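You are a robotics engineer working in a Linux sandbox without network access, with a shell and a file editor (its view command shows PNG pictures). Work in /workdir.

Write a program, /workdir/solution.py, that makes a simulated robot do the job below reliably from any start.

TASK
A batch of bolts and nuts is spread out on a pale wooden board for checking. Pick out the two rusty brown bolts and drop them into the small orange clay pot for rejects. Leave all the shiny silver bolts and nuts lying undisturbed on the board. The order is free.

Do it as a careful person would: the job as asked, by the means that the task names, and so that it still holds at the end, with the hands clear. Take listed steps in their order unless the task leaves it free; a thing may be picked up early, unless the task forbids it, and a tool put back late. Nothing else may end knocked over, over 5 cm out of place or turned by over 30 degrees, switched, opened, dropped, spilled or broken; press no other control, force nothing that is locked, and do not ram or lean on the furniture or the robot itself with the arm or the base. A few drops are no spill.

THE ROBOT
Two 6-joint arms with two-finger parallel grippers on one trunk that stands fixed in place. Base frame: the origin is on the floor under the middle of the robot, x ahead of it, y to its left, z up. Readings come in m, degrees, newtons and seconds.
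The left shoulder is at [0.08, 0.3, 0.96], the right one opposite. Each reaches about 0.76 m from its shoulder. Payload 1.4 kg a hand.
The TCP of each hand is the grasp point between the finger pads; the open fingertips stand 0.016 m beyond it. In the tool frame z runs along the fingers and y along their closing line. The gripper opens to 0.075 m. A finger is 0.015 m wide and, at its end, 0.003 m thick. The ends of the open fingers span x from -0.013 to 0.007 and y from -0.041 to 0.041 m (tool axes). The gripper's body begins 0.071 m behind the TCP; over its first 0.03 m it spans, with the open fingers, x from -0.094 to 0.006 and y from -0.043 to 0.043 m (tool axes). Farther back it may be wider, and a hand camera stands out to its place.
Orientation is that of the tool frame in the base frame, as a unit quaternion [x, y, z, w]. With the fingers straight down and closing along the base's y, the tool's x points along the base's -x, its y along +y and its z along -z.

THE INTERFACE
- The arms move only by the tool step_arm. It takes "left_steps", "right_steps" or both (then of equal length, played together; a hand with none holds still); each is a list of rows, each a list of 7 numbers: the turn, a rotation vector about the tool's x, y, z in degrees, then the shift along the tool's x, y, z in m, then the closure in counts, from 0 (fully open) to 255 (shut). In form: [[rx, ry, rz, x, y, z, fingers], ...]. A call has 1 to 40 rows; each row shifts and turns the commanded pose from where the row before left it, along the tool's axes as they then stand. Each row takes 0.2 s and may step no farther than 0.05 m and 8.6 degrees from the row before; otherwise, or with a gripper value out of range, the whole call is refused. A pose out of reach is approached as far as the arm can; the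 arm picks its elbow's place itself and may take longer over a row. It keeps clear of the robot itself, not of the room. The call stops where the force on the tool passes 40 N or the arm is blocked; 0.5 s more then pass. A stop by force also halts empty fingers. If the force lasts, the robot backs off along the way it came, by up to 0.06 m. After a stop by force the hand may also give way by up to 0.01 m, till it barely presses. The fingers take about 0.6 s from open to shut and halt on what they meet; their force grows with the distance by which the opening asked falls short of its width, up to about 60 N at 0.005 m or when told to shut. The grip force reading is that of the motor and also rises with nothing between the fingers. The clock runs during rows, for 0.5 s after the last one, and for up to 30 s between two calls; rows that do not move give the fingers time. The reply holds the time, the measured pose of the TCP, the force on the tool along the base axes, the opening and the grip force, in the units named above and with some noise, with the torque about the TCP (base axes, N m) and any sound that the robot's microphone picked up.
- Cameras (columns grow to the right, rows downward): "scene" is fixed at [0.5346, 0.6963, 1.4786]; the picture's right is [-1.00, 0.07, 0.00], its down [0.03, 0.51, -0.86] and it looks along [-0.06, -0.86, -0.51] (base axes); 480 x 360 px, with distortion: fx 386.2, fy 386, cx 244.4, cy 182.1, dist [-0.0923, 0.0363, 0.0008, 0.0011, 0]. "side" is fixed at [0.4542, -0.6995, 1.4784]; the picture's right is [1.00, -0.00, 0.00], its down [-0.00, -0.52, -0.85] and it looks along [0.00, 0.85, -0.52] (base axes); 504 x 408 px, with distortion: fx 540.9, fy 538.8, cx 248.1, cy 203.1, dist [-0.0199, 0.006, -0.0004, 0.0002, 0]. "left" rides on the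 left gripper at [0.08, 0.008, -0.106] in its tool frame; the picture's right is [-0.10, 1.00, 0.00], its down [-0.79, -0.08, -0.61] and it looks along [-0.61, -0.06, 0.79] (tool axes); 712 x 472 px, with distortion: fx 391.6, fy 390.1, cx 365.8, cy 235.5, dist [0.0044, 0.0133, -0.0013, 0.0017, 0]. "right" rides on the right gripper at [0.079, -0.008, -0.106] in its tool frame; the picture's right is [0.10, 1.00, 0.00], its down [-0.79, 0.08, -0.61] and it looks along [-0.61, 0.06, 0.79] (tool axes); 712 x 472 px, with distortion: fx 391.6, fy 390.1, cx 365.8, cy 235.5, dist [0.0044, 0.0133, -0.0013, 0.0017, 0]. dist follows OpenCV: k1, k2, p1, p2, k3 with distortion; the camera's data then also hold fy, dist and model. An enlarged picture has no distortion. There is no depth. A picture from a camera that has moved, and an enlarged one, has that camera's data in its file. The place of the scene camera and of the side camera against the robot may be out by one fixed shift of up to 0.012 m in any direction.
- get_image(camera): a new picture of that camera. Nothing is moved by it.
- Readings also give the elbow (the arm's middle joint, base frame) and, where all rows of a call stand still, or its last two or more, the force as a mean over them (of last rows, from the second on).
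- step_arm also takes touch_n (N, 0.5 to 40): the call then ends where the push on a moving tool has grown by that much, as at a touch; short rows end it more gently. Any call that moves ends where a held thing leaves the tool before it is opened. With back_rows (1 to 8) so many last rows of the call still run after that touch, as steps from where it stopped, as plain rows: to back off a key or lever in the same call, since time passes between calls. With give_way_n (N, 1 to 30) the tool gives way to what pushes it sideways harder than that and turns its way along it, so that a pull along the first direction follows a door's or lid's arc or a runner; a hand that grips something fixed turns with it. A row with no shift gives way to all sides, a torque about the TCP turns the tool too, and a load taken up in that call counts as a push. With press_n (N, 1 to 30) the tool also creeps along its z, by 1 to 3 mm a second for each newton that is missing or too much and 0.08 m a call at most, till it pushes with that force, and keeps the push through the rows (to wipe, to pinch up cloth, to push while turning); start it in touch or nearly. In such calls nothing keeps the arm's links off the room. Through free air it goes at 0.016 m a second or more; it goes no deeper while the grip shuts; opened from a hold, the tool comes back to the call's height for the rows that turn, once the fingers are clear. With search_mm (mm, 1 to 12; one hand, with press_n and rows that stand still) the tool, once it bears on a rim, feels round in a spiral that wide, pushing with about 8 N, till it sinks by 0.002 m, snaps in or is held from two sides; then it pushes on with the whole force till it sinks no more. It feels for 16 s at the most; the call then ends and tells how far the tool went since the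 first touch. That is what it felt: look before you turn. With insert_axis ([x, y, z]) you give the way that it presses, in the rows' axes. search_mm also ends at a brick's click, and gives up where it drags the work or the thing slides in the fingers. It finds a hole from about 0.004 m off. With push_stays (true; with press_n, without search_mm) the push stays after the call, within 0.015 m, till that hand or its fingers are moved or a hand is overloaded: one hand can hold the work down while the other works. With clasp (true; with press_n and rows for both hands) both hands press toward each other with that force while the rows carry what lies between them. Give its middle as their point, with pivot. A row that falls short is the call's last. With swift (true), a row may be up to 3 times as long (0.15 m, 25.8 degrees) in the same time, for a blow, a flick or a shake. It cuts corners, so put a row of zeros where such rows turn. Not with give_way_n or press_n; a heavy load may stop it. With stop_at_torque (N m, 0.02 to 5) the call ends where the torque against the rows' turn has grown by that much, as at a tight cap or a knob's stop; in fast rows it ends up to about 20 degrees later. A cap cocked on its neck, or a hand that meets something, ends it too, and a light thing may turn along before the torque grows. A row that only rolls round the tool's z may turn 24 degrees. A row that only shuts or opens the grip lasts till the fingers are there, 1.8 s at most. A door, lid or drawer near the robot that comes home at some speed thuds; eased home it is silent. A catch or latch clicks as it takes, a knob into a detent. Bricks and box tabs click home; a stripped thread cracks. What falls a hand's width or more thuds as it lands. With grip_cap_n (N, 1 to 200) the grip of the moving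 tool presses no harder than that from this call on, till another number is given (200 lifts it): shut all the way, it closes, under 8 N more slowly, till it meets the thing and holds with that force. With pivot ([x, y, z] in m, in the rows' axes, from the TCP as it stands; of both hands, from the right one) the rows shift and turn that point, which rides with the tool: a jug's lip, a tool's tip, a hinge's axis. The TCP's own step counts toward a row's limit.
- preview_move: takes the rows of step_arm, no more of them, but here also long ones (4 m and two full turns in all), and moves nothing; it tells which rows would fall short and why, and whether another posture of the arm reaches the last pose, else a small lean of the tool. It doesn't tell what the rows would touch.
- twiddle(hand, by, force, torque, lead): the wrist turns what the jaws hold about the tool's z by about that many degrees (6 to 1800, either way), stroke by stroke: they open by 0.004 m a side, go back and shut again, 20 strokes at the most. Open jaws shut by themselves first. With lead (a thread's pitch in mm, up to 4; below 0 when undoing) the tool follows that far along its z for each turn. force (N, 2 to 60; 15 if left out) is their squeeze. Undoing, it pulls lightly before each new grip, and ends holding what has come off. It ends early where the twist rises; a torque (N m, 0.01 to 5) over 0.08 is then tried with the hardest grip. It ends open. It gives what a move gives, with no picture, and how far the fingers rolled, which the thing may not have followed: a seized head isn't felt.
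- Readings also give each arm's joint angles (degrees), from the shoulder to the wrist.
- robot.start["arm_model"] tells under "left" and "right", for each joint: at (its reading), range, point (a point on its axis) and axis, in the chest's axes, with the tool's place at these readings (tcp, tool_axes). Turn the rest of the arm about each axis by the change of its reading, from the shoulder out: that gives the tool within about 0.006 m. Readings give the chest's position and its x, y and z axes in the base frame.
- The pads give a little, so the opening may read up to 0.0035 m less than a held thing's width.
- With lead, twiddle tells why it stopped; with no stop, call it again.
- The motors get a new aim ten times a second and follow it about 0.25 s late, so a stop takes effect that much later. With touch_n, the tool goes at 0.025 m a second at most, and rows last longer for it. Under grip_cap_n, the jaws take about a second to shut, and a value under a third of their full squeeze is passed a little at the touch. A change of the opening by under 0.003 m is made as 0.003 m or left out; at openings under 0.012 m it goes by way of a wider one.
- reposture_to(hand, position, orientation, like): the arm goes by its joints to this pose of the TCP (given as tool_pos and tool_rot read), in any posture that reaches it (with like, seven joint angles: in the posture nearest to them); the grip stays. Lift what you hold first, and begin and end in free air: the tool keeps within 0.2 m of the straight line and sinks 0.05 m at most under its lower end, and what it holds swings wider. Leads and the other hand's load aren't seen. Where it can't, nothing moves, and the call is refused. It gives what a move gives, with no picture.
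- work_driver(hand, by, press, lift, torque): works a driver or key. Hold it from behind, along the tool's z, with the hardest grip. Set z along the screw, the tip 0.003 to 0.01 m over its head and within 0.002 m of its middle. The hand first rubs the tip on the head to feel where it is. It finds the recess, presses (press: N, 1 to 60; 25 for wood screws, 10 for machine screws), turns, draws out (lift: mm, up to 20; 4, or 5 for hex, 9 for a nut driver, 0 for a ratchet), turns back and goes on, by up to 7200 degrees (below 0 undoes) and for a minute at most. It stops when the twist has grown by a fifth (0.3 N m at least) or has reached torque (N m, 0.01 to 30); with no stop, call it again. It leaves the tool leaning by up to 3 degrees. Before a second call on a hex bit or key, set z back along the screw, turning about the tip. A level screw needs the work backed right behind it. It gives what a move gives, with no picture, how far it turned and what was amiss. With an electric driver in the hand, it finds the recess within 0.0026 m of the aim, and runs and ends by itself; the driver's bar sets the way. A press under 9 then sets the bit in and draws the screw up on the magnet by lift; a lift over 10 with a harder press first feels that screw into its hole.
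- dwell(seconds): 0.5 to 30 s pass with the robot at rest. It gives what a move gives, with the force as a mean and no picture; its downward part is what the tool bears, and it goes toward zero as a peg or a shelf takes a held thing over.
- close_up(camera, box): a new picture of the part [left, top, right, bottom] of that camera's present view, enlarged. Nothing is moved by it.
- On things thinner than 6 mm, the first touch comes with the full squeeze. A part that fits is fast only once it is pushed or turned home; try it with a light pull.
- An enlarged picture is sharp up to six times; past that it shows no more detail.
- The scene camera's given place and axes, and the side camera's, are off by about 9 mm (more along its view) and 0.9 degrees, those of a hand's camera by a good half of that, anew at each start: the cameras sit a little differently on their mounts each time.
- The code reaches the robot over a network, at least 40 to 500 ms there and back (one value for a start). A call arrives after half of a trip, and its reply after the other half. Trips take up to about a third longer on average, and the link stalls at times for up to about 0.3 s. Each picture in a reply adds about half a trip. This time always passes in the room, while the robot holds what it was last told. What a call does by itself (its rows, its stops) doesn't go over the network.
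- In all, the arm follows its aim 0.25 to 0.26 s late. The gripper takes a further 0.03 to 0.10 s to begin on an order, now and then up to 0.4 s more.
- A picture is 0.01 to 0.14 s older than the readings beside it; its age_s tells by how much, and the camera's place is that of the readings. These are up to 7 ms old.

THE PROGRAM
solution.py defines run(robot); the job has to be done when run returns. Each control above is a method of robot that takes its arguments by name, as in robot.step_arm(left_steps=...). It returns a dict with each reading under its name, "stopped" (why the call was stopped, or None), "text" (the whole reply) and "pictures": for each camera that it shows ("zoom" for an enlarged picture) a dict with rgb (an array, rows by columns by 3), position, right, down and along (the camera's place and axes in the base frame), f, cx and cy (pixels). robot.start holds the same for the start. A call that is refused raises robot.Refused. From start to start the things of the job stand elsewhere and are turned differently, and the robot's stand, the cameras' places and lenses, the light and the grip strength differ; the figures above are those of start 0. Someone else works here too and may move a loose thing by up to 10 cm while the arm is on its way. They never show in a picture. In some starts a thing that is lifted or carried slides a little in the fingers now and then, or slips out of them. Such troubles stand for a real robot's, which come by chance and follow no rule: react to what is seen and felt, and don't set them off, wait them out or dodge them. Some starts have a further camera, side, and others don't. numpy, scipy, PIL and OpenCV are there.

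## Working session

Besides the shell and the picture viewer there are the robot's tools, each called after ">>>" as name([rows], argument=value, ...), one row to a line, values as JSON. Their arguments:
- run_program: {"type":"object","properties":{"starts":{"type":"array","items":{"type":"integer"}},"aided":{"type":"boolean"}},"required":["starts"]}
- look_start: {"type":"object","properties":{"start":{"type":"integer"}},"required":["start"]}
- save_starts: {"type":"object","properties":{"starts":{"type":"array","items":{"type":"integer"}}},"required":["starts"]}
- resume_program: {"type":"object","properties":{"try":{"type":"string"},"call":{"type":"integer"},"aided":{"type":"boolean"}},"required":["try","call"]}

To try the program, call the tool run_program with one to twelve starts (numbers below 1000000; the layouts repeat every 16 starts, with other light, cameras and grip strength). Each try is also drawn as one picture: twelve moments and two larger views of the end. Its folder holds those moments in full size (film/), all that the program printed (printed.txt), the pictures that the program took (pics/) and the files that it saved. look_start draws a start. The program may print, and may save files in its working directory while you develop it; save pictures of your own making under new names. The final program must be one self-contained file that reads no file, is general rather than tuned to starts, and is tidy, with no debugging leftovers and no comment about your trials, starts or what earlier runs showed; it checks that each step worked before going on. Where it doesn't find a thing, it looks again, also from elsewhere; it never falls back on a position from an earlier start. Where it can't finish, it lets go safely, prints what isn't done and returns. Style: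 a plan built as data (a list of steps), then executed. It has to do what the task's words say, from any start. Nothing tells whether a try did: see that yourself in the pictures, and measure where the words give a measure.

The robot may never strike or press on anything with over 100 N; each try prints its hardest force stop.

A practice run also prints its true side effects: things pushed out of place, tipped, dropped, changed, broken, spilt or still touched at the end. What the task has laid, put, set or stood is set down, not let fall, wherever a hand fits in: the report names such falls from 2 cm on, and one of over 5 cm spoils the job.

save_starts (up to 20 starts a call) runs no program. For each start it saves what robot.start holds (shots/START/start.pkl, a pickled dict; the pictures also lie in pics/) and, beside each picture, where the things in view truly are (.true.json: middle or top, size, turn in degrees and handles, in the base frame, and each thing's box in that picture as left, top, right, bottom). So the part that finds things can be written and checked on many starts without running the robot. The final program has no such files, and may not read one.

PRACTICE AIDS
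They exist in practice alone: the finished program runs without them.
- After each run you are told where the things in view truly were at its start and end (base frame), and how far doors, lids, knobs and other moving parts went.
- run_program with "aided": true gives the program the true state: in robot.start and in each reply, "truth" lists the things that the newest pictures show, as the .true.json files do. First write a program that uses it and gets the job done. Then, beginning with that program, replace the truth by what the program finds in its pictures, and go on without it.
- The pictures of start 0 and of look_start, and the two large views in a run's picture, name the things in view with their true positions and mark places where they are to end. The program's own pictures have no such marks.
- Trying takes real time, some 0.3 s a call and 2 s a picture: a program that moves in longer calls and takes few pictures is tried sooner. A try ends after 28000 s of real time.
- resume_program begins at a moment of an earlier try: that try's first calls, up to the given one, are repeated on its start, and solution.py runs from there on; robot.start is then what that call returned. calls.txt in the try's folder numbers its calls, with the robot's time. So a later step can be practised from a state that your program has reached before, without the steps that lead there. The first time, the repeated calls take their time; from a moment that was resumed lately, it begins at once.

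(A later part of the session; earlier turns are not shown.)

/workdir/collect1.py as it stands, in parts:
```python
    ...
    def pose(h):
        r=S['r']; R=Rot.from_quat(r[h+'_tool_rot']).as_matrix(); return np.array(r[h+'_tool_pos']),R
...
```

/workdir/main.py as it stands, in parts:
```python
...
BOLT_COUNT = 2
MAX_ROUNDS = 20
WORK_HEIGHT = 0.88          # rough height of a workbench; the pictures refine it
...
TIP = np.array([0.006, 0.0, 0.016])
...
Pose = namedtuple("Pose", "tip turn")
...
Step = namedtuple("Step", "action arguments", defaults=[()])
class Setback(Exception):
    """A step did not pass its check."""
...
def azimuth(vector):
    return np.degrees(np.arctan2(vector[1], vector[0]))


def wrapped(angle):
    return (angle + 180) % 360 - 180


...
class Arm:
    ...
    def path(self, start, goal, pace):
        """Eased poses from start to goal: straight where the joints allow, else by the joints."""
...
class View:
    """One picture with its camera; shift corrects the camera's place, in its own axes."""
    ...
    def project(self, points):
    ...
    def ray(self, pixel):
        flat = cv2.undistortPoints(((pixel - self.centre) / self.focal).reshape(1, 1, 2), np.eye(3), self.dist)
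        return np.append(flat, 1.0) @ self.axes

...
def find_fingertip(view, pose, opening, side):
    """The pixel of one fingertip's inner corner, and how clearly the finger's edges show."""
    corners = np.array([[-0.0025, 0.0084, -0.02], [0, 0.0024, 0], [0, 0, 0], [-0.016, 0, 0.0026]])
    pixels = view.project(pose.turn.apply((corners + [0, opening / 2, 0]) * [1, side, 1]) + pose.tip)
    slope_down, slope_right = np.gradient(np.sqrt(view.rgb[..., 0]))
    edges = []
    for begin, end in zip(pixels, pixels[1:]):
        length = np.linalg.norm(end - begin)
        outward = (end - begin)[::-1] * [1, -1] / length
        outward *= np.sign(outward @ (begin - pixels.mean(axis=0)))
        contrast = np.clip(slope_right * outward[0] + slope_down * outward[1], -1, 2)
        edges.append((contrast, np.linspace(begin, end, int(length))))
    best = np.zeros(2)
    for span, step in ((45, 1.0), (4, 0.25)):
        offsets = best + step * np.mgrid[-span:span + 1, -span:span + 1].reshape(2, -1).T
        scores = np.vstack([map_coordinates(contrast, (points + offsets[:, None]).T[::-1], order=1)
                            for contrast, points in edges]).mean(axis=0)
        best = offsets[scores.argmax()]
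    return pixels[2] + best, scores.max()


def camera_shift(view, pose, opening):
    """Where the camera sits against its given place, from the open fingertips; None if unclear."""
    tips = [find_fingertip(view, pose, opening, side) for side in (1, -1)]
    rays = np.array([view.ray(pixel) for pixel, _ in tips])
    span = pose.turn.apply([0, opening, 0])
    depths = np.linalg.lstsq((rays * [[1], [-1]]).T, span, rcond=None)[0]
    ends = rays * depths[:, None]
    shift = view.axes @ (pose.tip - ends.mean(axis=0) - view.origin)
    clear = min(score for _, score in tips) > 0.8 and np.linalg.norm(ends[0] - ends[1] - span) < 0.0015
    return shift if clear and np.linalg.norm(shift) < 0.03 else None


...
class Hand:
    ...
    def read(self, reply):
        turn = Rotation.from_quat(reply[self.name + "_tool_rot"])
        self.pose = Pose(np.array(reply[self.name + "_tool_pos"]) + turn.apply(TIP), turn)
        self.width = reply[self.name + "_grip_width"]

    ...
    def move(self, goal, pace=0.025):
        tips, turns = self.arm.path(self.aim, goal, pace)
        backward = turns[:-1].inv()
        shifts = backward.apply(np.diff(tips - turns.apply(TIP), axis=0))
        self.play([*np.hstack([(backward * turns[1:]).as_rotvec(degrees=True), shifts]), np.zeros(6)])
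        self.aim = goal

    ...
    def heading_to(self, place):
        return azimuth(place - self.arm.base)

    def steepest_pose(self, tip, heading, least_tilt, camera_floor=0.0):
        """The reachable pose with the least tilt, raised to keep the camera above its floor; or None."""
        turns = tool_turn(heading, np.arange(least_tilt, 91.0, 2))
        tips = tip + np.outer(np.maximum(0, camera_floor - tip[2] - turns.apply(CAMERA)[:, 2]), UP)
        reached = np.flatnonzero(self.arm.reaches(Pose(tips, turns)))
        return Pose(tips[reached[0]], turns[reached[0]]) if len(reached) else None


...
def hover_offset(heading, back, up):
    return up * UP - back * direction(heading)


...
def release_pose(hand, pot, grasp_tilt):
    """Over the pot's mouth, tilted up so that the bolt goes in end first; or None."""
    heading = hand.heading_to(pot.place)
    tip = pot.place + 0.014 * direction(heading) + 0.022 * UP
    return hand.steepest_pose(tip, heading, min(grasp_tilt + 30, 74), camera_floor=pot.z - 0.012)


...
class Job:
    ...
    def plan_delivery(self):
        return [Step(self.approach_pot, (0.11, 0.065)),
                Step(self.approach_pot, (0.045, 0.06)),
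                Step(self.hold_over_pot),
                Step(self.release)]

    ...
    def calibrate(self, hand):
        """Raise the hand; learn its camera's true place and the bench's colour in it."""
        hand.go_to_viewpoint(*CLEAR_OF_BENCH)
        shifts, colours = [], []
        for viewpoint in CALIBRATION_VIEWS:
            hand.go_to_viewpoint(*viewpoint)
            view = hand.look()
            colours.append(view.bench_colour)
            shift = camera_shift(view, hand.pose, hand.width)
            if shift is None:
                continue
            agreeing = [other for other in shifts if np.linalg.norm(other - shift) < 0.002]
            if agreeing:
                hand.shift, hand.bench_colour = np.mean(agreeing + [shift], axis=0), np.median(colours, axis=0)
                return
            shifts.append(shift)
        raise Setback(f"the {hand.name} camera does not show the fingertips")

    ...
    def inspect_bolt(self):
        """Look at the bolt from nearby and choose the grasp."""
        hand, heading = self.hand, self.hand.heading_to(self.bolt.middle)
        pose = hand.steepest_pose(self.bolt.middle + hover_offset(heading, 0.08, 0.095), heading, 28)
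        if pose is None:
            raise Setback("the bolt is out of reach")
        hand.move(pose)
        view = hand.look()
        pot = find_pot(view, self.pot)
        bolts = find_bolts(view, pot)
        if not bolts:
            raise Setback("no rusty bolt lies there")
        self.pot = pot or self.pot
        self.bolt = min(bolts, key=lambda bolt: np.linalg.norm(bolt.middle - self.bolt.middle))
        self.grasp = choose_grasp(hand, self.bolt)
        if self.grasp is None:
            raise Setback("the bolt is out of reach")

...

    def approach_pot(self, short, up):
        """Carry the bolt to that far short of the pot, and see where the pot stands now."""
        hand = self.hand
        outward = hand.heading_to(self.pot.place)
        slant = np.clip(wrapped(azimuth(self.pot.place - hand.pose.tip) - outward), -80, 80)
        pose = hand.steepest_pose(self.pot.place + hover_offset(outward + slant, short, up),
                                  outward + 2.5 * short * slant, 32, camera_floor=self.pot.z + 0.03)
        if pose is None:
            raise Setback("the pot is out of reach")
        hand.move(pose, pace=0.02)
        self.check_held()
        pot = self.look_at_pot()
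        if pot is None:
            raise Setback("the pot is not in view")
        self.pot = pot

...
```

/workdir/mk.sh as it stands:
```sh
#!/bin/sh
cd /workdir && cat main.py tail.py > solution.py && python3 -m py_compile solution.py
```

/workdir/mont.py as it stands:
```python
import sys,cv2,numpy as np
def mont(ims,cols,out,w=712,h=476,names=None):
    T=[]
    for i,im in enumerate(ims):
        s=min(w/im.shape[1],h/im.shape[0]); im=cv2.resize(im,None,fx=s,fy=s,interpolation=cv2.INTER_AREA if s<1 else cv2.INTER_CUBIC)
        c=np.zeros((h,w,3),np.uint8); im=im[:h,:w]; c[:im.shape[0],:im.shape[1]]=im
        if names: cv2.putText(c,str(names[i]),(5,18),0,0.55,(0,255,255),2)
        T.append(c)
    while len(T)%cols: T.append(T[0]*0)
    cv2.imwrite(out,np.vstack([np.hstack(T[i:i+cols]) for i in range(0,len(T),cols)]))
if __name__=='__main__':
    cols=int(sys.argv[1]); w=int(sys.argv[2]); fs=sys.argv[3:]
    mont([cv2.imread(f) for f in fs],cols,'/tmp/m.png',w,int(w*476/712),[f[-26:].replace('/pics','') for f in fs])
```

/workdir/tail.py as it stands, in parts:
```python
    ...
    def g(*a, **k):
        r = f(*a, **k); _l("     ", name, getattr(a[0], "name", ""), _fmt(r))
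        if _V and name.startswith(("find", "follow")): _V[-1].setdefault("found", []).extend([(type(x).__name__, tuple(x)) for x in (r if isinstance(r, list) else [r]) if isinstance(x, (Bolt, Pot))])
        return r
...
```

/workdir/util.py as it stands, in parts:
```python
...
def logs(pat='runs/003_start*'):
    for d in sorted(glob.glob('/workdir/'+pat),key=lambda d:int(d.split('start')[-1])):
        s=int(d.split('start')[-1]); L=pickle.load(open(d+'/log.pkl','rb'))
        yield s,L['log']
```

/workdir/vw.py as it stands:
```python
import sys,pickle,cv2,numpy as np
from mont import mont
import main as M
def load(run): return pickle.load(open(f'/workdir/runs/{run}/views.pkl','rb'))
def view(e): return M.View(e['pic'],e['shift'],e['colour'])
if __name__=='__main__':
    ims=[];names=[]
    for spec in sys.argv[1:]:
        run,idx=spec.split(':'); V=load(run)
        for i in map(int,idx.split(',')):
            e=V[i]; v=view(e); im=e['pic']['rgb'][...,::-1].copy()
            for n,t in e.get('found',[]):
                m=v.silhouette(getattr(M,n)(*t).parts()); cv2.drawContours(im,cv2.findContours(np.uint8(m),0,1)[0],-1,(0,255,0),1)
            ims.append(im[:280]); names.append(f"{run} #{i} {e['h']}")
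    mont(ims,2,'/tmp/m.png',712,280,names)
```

View /tmp/m.png

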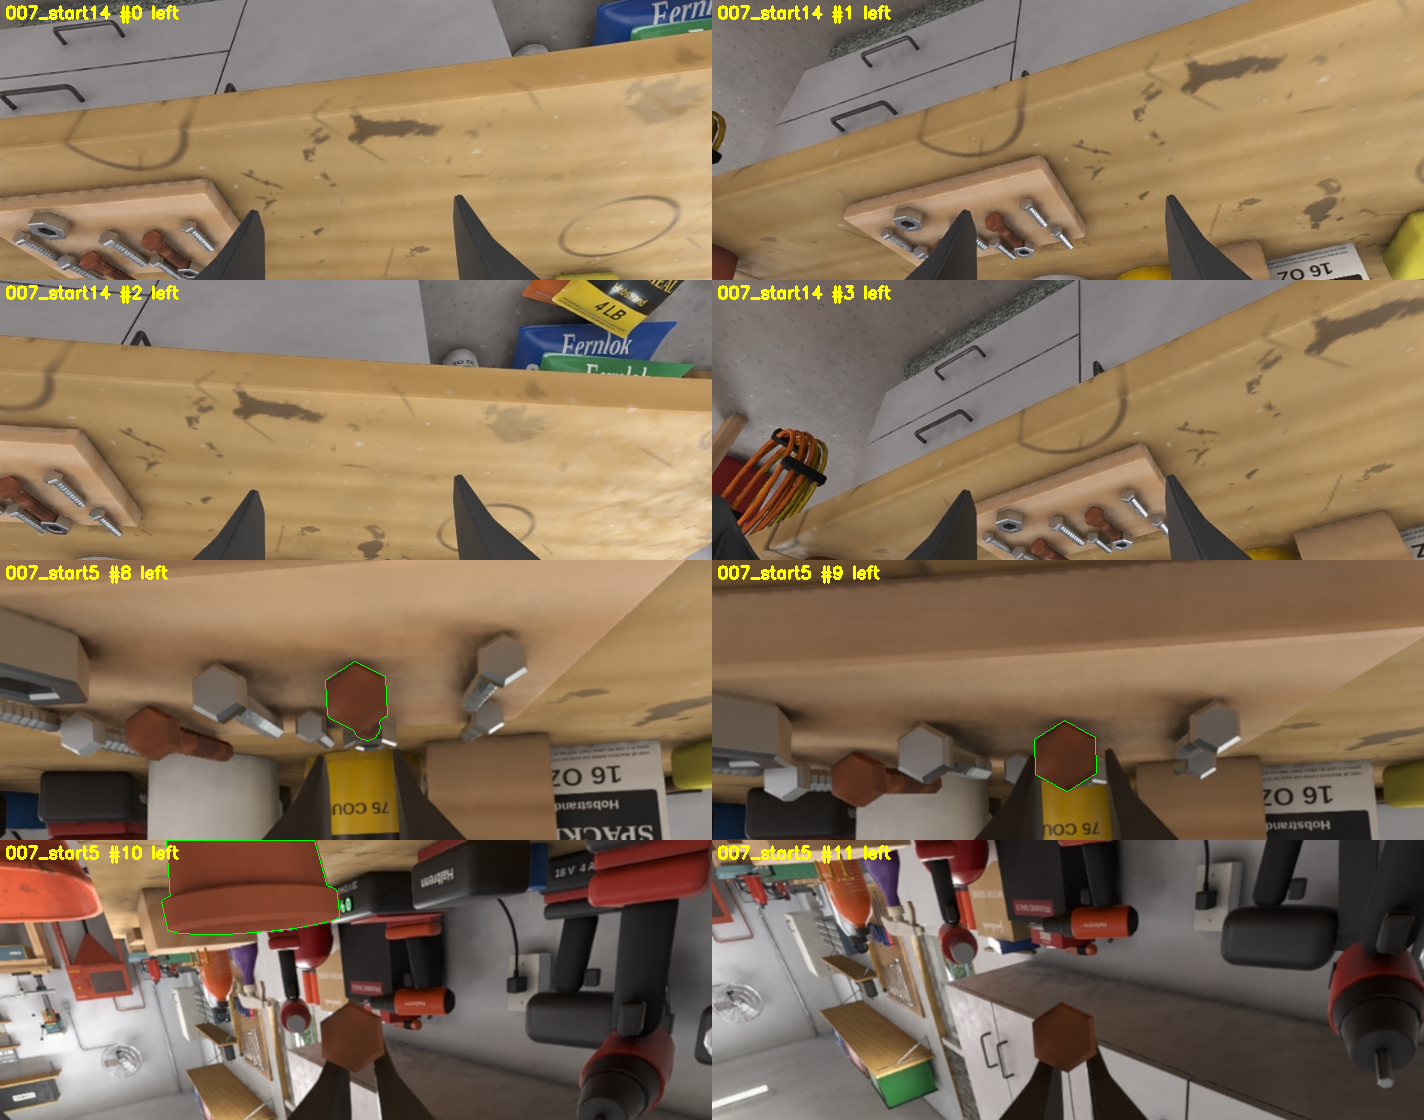

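```bash
cd /workdir && cat > dev_i.py <<'E'
from vw import *
from main import *
import glob,sys
for run in sys.argv[1:]:
    for e in load(run)[:5]:
        if e['colour'] is not None: continue
        v=View(e['pic'],np.zeros(3)); pose=Pose(e['tip'],Rotation.from_quat(e['quat'])); w=e['width']
        tips=[find_fingertip(v,pose,w,s) for s in(1,-1)]; rays=np.array([v.ray(p) for p,_ in tips]); span=pose.turn.apply([0,w,0])
        d=np.linalg.lstsq((rays*[[1],[-1]]).T,span,rcond=None)[0]; ends=rays*d[:,None]
        print(run,e['h'],[(np.round(p,1).tolist(),round(float(s),2)) for p,s in tips],'res %.2f'%(1e3*np.linalg.norm(ends[0]-ends[1]-span)),np.round(1e3*v.axes@(pose.tip-ends.mean(0)-v.origin),1))
E
python3 dev_i.py 007_start14 007_start12 007_start1 007_start5; python3 - <<'E'
import sys; sys.path.insert(0,'/workdir')
from vw import *
from main import *
ims=[]
for run in ('007_start14','007_start1','007_start5'):
    e=load(run)[2 if run!='007_start5' else 0]; v=View(e['pic'],np.zeros(3)); pose=Pose(e['tip'],Rotation.from_quat(e['quat']))
    for s in(-1,1):
        p,_=find_fingertip(v,pose,e['width'],s); c=np.int32(p); im=cv2.resize(e['pic']['rgb'][c[1]-15:c[1]+75,c[0]-45:c[0]+45,::-1].copy(),None,fx=5,fy=5,interpolation=cv2.INTER_CUBIC)
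        corners=np.array([[-0.0025,0.0084,-0.02],[0,0.0024,0],[0,0,0],[-0.016,0,0.0026]]); px=v.project(pose.turn.apply((corners+[0,e['width']/2,0])*[1,s,1])+pose.tip); px+=p-px[2]
        cv2.polylines(im,[np.int32((px-c+[45,15]+.5)*5)],False,(0,255,0),1); ims.append(im)
mont(ims,3,'/tmp/m.png',450,450)
E
```

```text
007_start14 left [([454.6, 197.9], 0.99), ([256.2, 209.6], 1.45)] res 1.84 [ 3.8 -4.8 -5.3]
007_start14 left [([454.7, 199.1], 0.9), ([256.3, 209.5], 1.32)] res 2.10 [ 4.2 -5.1 -5.6]
007_start14 left [([454.7, 199.1], 1.05), ([256.2, 209.4], 1.69)] res 2.22 [ 3.7 -4.9 -5.3]
007_start14 left [([454.7, 200.2], 0.9), ([256.0, 209.5], 1.57)] res 2.67 [ 3.8 -5.2 -5.1]
007_start14 left [([454.7, 198.6], 1.13), ([256.2, 209.5], 1.69)] res 1.93 [ 3.9 -4.7 -5.4]
007_start12 left [([462.9, 184.4], 1.68), ([255.3, 199.5], 1.69)] res 0.82 [ 2.6 -1.4  1.4]
007_start12 left [([462.7, 184.1], 1.58), ([255.5, 199.5], 1.58)] res 0.71 [ 2.5 -1.5  1. ]
007_start12 right [([460.6, 198.1], 1.42), ([251.9, 179.9], 1.5)] res 0.36 [4.2 0.9 1. ]
007_start12 right [([460.9, 198.4], 1.7), ([251.9, 179.8], 1.41)] res 0.43 [4.1 0.7 1.5]
007_start1 left [([480.2, 184.2], 1.61), ([276.0, 203.1], 1.26)] res 0.73 [-4.9 -2.  -0.6]
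007_start1 left [([480.2, 184.3], 1.33), ([275.7, 203.5], 1.01)] res 0.83 [-4.3 -1.6 -1. ]
007_start1 right [([459.8, 201.6], 1.1), ([268.4, 186.5], 1.23)] res 0.31 [  0.4  -0.1 -15.5]
007_start1 right [([459.9, 201.7], 1.07), ([269.0, 184.6], 0.57)] res 0.46 [  0.2   0.3 -15.6]
007_start1 right [([459.8, 201.4], 0.95), ([268.3, 186.5], 1.21)] res 0.42 [  0.1  -0.  -15.5]
007_start5 left [([462.7, 184.9], 1.58), ([255.9, 201.0], 1.29)] res 0.63 [ 2.9 -1.4  1.2]
007_start5 left [([462.5, 184.5], 1.39), ([256.1, 200.8], 1.23)] res 0.43 [ 2.6 -1.4  0.6]
007_start5 right [([475.4, 209.5], 1.61), ([264.9, 193.8], 1.43)] res 0.46 [-2.5 -3.6  2.9]
007_start5 right [([475.6, 209.8], 1.75), ([265.1, 193.8], 1.24)] res 0.38 [-2.1 -3.5  2.8]
```

View /tmp/m.png

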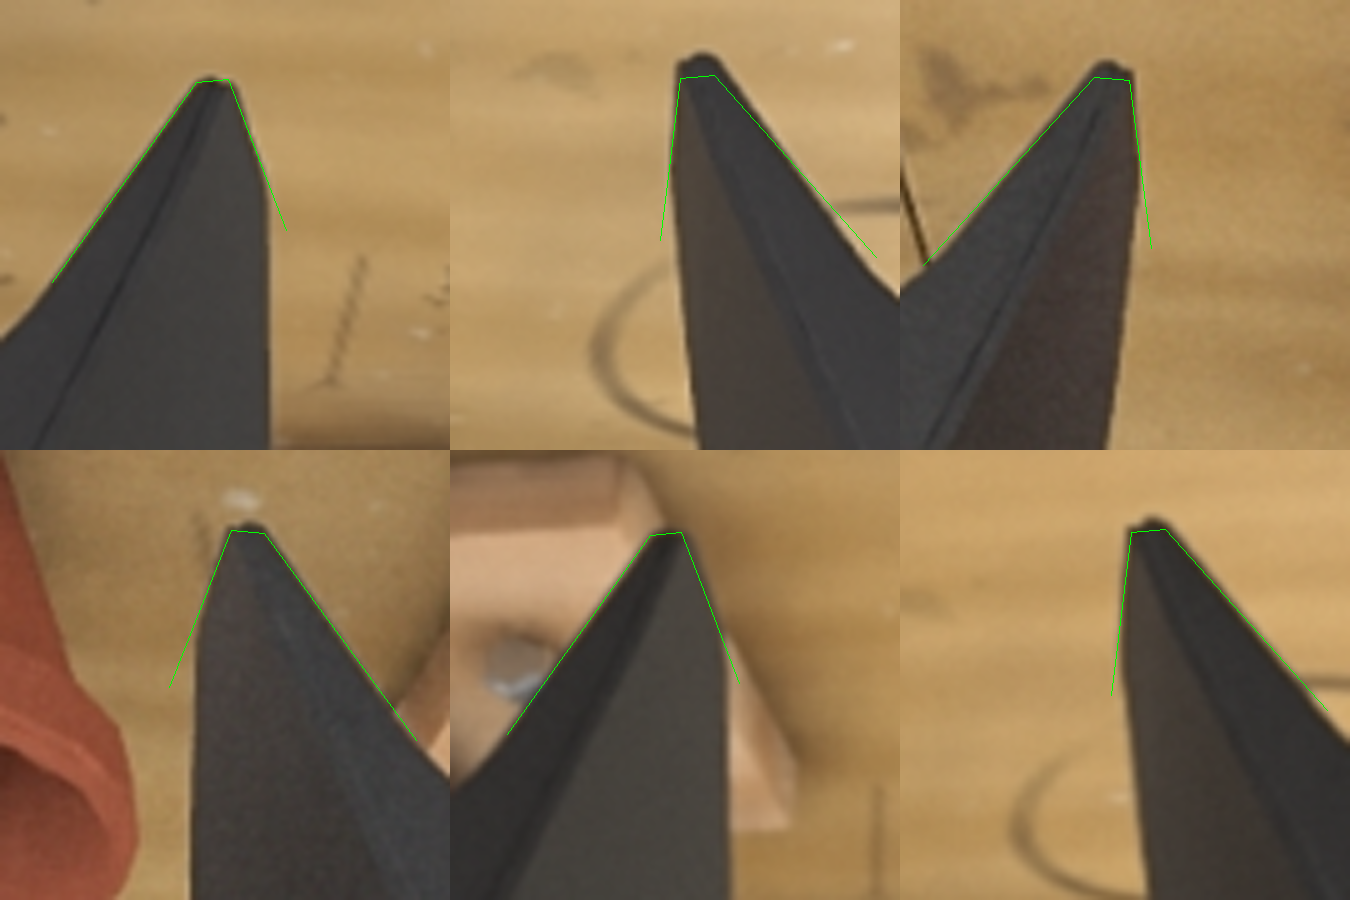

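```bash
cd /workdir && cat > dev_j.py <<'E'
from vw import *
from main import *
from util import logs
from scipy.optimize import minimize
D=[]
for s,L in logs():
    for e in L:
        if e['tag']=='survey':
            h=e['h']; R=Rotation.from_quat(e['read'][h+'_tool_rot']); D.append((f'{s}{h[0]}',View(e['pic'],np.zeros(3)),Pose(np.array(e['read'][h+'_tool_pos'])+R.apply(TIP),R),e['read'][h+'_grip_width']))
for run in ('007_start14','007_start12','007_start1','007_start5','005_start0'):
    for e in load(run)[:4]:
        if e['colour'] is None: D.append((run[9:]+e['h'][0],View(e['pic'],np.zeros(3)),Pose(e['tip'],Rotation.from_quat(e['quat'])),e['width']))
def signed(v,pose,w,C,pts):
    out=[]
    for side,P in zip((1,-1),pts):
        px=v.project(pose.turn.apply((C+[0,w/2,0])*[1,side,1])+pose.tip)
        for k,(a,b) in enumerate(zip(px,px[1:])):
            n=(b-a)[::-1]*[1,-1]/np.linalg.norm(b-a); out.append((P[k]-a)@n)
    return np.concatenate(out)
def edgepts(v,pose,w,C,rad):
    img=np.sqrt(v.rgb[...,0]); res=[]
    for side in(1,-1):
        px=v.project(pose.turn.apply((C+[0,w/2,0])*[1,side,1])+pose.tip); P=[]
        for k,(a,b) in enumerate(zip(px,px[1:])):
            n=(b-a)[::-1]*[1,-1]/np.linalg.norm(b-a); n*=np.sign(n@(a-px.mean(0))); q=a+np.linspace(.2,.8,10)[:,None]*(b-a); o=np.arange(-rad,rad+.1,.2)
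            S=q[:,None]+o[None,:,None]*n; g=np.gradient(map_coordinates(img,[S[...,1],S[...,0]],order=3,prefilter=False),axis=1); P.append(q+o[g.argmax(1)][:,None]*n)
        res.append(P)
    return res
def CC(z): return np.array([[z[0],z[1],-16],[0,z[2],0],[0,0,0],[-9,z[3],z[4]]])/1e3
import copy
def shifted(v,x):
    u=copy.copy(v); u.origin=v.origin+x[:3]/1e3@v.axes; u.axes=Rotation.from_rotvec([0,0,x[3]],degrees=True).as_matrix()@v.axes; return u
X=[]
for n,v,pose,w in D:
    tips=[find_fingertip(v,pose,w,s) for s in(1,-1)]; rays=np.array([v.ray(p) for p,_ in tips]); span=pose.turn.apply([0,w,0])
    d=np.linalg.lstsq((rays*[[1],[-1]]).T,span,rcond=None)[0]; X.append(np.r_[1e3*v.axes@(pose.tip-(rays*d[:,None]).mean(0)-v.origin),0])
X=np.array(X); X0=X.copy(); z=np.array([-2,7.2,2.4,0,1.5])
for it in range(6):
    E=[edgepts(shifted(v,x),pose,w,CC(z),5 if it<2 else 2.5) for (n,v,pose,w),x in zip(D,X)]
    def res(p): return np.concatenate([signed(shifted(v,x),pose,w,CC(p[:5]),e) for (n,v,pose,w),x,e in zip(D,p[5:].reshape(-1,4),E)]+[(p[:5]-[-2,7.2,2.4,0,1.5])*[.5,.1,.1,30,.1]])
    sp=np.zeros((len(D)*60+5,5+4*len(D))); sp[:,:5]=1
    for i in range(len(D)): sp[i*60:i*60+60,5+4*i:9+4*i]=1
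    r=least_squares(res,np.r_[z,X.ravel()],loss='cauchy',f_scale=.5,jac_sparsity=sp,max_nfev=12); z=r.x[:5]; X=r.x[5:].reshape(-1,4); print(np.round(z,2),np.median(np.abs(r.fun)))
for d,x,x0 in zip(D,X,X0): print(d[0],np.round(x,1),np.round(x0[:3],1),end=' | ')
pickle.dump((X,z),open('fing.pkl','wb'))
E
python3 dev_j.py
```

```text
[-1.43  6.44  2.55  0.06  1.81] 0.2316066011964933
[-1.82  6.8   2.38 -0.01  1.62] 0.16836409421844556
[-1.77  6.72  2.41  0.01  1.6 ] 0.15444491561310375
[-1.69  6.66  2.41  0.02  1.58] 0.11832807716707366
[-1.65  6.63  2.41  0.    1.54] 0.11886601191849072
[-1.62  6.6   2.42  0.01  1.52] 0.11352719023865299
0l [ 1.5 -3.9 -1.1 -0.1] [ 1.4 -4.3 -1.3] | 0r [ 0.4 -0.7 12.2 -0.3] [ 0.4 -0.6 12.6] | 1l [-4.8 -1.2 -1.1 -0.2] [-4.8 -1.4 -1.1] | 1r [  0.1   1.1 -14.9   0.1] [  0.2   0.2 -15.1] | 2l [ 2.2 -0.2  0.2 -0.4] [ 2.3 -0.5  0.4] | 2r [-1.  -0.9 -0.4  0.3] [-1.  -1.1 -0.5] | 3l [-0.7  2.6  0.1 -0. ] [-0.7  2.3  0.4] | 3r [ 1.5 -5.4  0.2 -0.1] [ 1.5 -5.7 -0.1] | 5l [ 2.7 -1.2  0.5  0. ] [ 2.7 -1.5  0.7] | 5r [-2.2 -3.2  3.1  0. ] [-2.2 -3.4  3.1] | 9l [0.5 0.4 4.4 0.1] [0.5 0.3 4.6] | 9r [-0.5 -2.6  4.9  0.6] [-0.5 -2.7  4.9] | 11l [-0.8 -1.  -3.3  0.3] [-0.9 -1.4 -3.3] | 11r [ 0.5 -2.5  4.1 -0.3] [ 0.6 -2.8  4.4] | 13l [-5.3 -0.8 10.9  0.2] [-5.2 -0.7 11.3] | 13r [-0.1  6.  -0.1  0.3] [-0.2  5.8  0.5] | 14l [ 4.  -4.3 -5.3  0.7] [ 3.8 -4.8 -5.3] | 14l [ 4.4 -4.4 -5.6  0.5] [ 4.2 -5.1 -5.6] | 14l [ 3.9 -4.2 -5.4  0.6] [ 3.7 -4.9 -5.3] | 14l [ 4.1 -4.2 -5.3  0.6] [ 3.8 -5.2 -5.1] | 12l [ 2.7 -1.1  1.2  0.2] [ 2.6 -1.4  1.4] | 12l [ 2.6 -1.3  0.9  0.2] [ 2.5 -1.5  1. ] | 12r [4.2 1.1 0.8 0.1] [4.2 0.9 1. ] | 12r [4.1 0.9 1.2 0. ] [4.1 0.7 1.5] | 1l [-4.9 -1.7 -0.5 -0.2] [-4.9 -2.  -0.6] | 1l [-4.3 -1.2 -1.3 -0.2] [-4.3 -1.6 -1. ] | 1r [  0.3   0.7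 -15.3   0.1] [  0.4  -0.1 -15.5] | 1r [  0.3   0.9 -15.3  -0. ] [  0.2   0.3 -15.6] | 5l [ 2.9 -0.9  0.6  0.2] [ 2.9 -1.4  1.2] | 5l [ 2.6 -1.1  0.5  0. ] [ 2.6 -1.4  0.6] | 5r [-2.5 -3.3  2.9 -0. ] [-2.5 -3.6  2.9] | 5r [-2.  -3.2  2.8 -0. ] [-2.1 -3.5  2.8] | 0l [ 1.3 -4.1 -1.  -0.1] [ 1.2 -4.5 -1.2] | 0l [ 1.6 -4.2 -0.9 -0.1] [ 1.5 -4.6 -1. ] | 0r [ 0.3 -1.  12.2 -0.2] [ 0.3 -0.9 12.6] | 0r [ 0.4 -0.8 12.5 -0.2] [ 0.3 -0.6 12.8] | 
```

```bash
cd /workdir && python3 - <<'E'
s=open('main.py').read()
s=s.replace("np.array([[-0.0025, 0.0084, -0.02], [0, 0.0024, 0], [0, 0, 0], [-0.016, 0, 0.0026]])","np.array([[-0.0016, 0.0066, -0.016], [0, 0.0024, 0], [0, 0, 0], [-0.009, 0, 0.0015]])")
s=s.replace('''        length = np.linalg.norm(end - begin)
        outward = (end - begin)[::-1] * [1, -1] / length
''','''        outward = (end - begin)[::-1] * [1, -1] / np.linalg.norm(end - begin)
''').replace("np.linspace(begin, end, int(length))","np.linspace(begin, end, 16)")
s=s.replace("> 0.8 and np.linalg.norm(ends[0] - ends[1] - span) < 0.0015","> 0.7 and np.linalg.norm(ends[0] - ends[1] - span) < 0.003")
s=s.replace("np.linalg.norm(other - shift) < 0.002]","np.linalg.norm(other - shift) < 0.003]")
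s=s.replace("def steepest_pose(self, tip, heading, least_tilt, camera_floor=0.0):","def steepest_pose(self, tip, heading, least_tilt, most_tilt, camera_floor=0.0):").replace("np.arange(least_tilt, 91.0, 2)","np.arange(least_tilt, most_tilt + 1.0, 2)")
s=s.replace("min(grasp_tilt + 30, 74), camera_floor","min(grasp_tilt + 30, 74), 90, camera_floor").replace("0.08, 0.095), heading, 28)","0.08, 0.095), heading, 28, 60)")
s=s.replace('''        return [Step(self.approach_pot, (0.11, 0.065)),
                Step(self.approach_pot, (0.045, 0.06)),
''','''        return [Step(self.approach_pot),
''')
a=s.index('    def approach_pot(self'); b=s.index('        hand.move(pose, pace=0.02)')
s=s[:a]+'''    def approach_pot(self):
        """Carry the bolt to just short of the pot, and see where the pot stands now."""
        hand = self.hand
        outward = hand.heading_to(self.pot.place)
        slant = np.clip(wrapped(azimuth(self.pot.place - hand.pose.tip) - outward), -75, 75)
        poses = (hand.steepest_pose(self.pot.place + hover_offset(outward + slant, short, 0.065),
                                    outward + 0.25 * slant, 32, 58) for short in np.arange(0.09, 0.25, 0.025))
        pose = next(filter(None, poses), None)
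        if pose is None:
            raise Setback("the pot is out of reach")
'''+s[b:]
s=s.replace("MAX_ROUNDS = 20","MAX_ROUNDS = 10")
open('main.py','w').write(s)
E
./mk.sh; python3 dev_i.py 007_start14 007_start1 | cut -c1-120
```

```text
007_start14 left [([454.1, 195.4], 1.47), ([256.2, 209.3], 1.5)] res 1.00 [ 3.9 -4.3 -5.6]
007_start14 left [([454.2, 195.6], 1.31), ([256.3, 209.5], 1.67)] res 0.79 [ 4.3 -4.4 -5.8]
007_start14 left [([454.2, 195.6], 1.51), ([256.2, 209.4], 1.77)] res 0.91 [ 3.8 -4.2 -5.6]
007_start14 left [([454.2, 195.5], 1.06), ([256.3, 209.5], 1.67)] res 0.90 [ 3.9 -4.3 -5.6]
007_start14 left [([454.2, 195.6], 1.59), ([256.2, 209.5], 1.77)] res 0.81 [ 4.  -4.1 -5.7]
007_start1 left [([480.2, 183.7], 1.58), ([275.8, 202.1], 1.44)] res 0.53 [-4.9 -1.7 -0.4]
007_start1 left [([480.2, 183.8], 1.41), ([275.9, 202.0], 1.14)] res 0.46 [-4.3 -1.2 -1.3]
007_start1 right [([459.8, 200.6], 1.31), ([268.6, 184.5], 1.49)] res 0.07 [  0.3   0.5 -15.6]
007_start1 right [([459.9, 200.5], 1.18), ([268.7, 184.1], 0.9)] res 0.15 [  0.3   0.7 -15.5]
007_start1 right [([459.8, 200.9], 1.11), ([268.8, 184.3], 1.5)] res 0.26 [  0.    0.5 -15.7]
```

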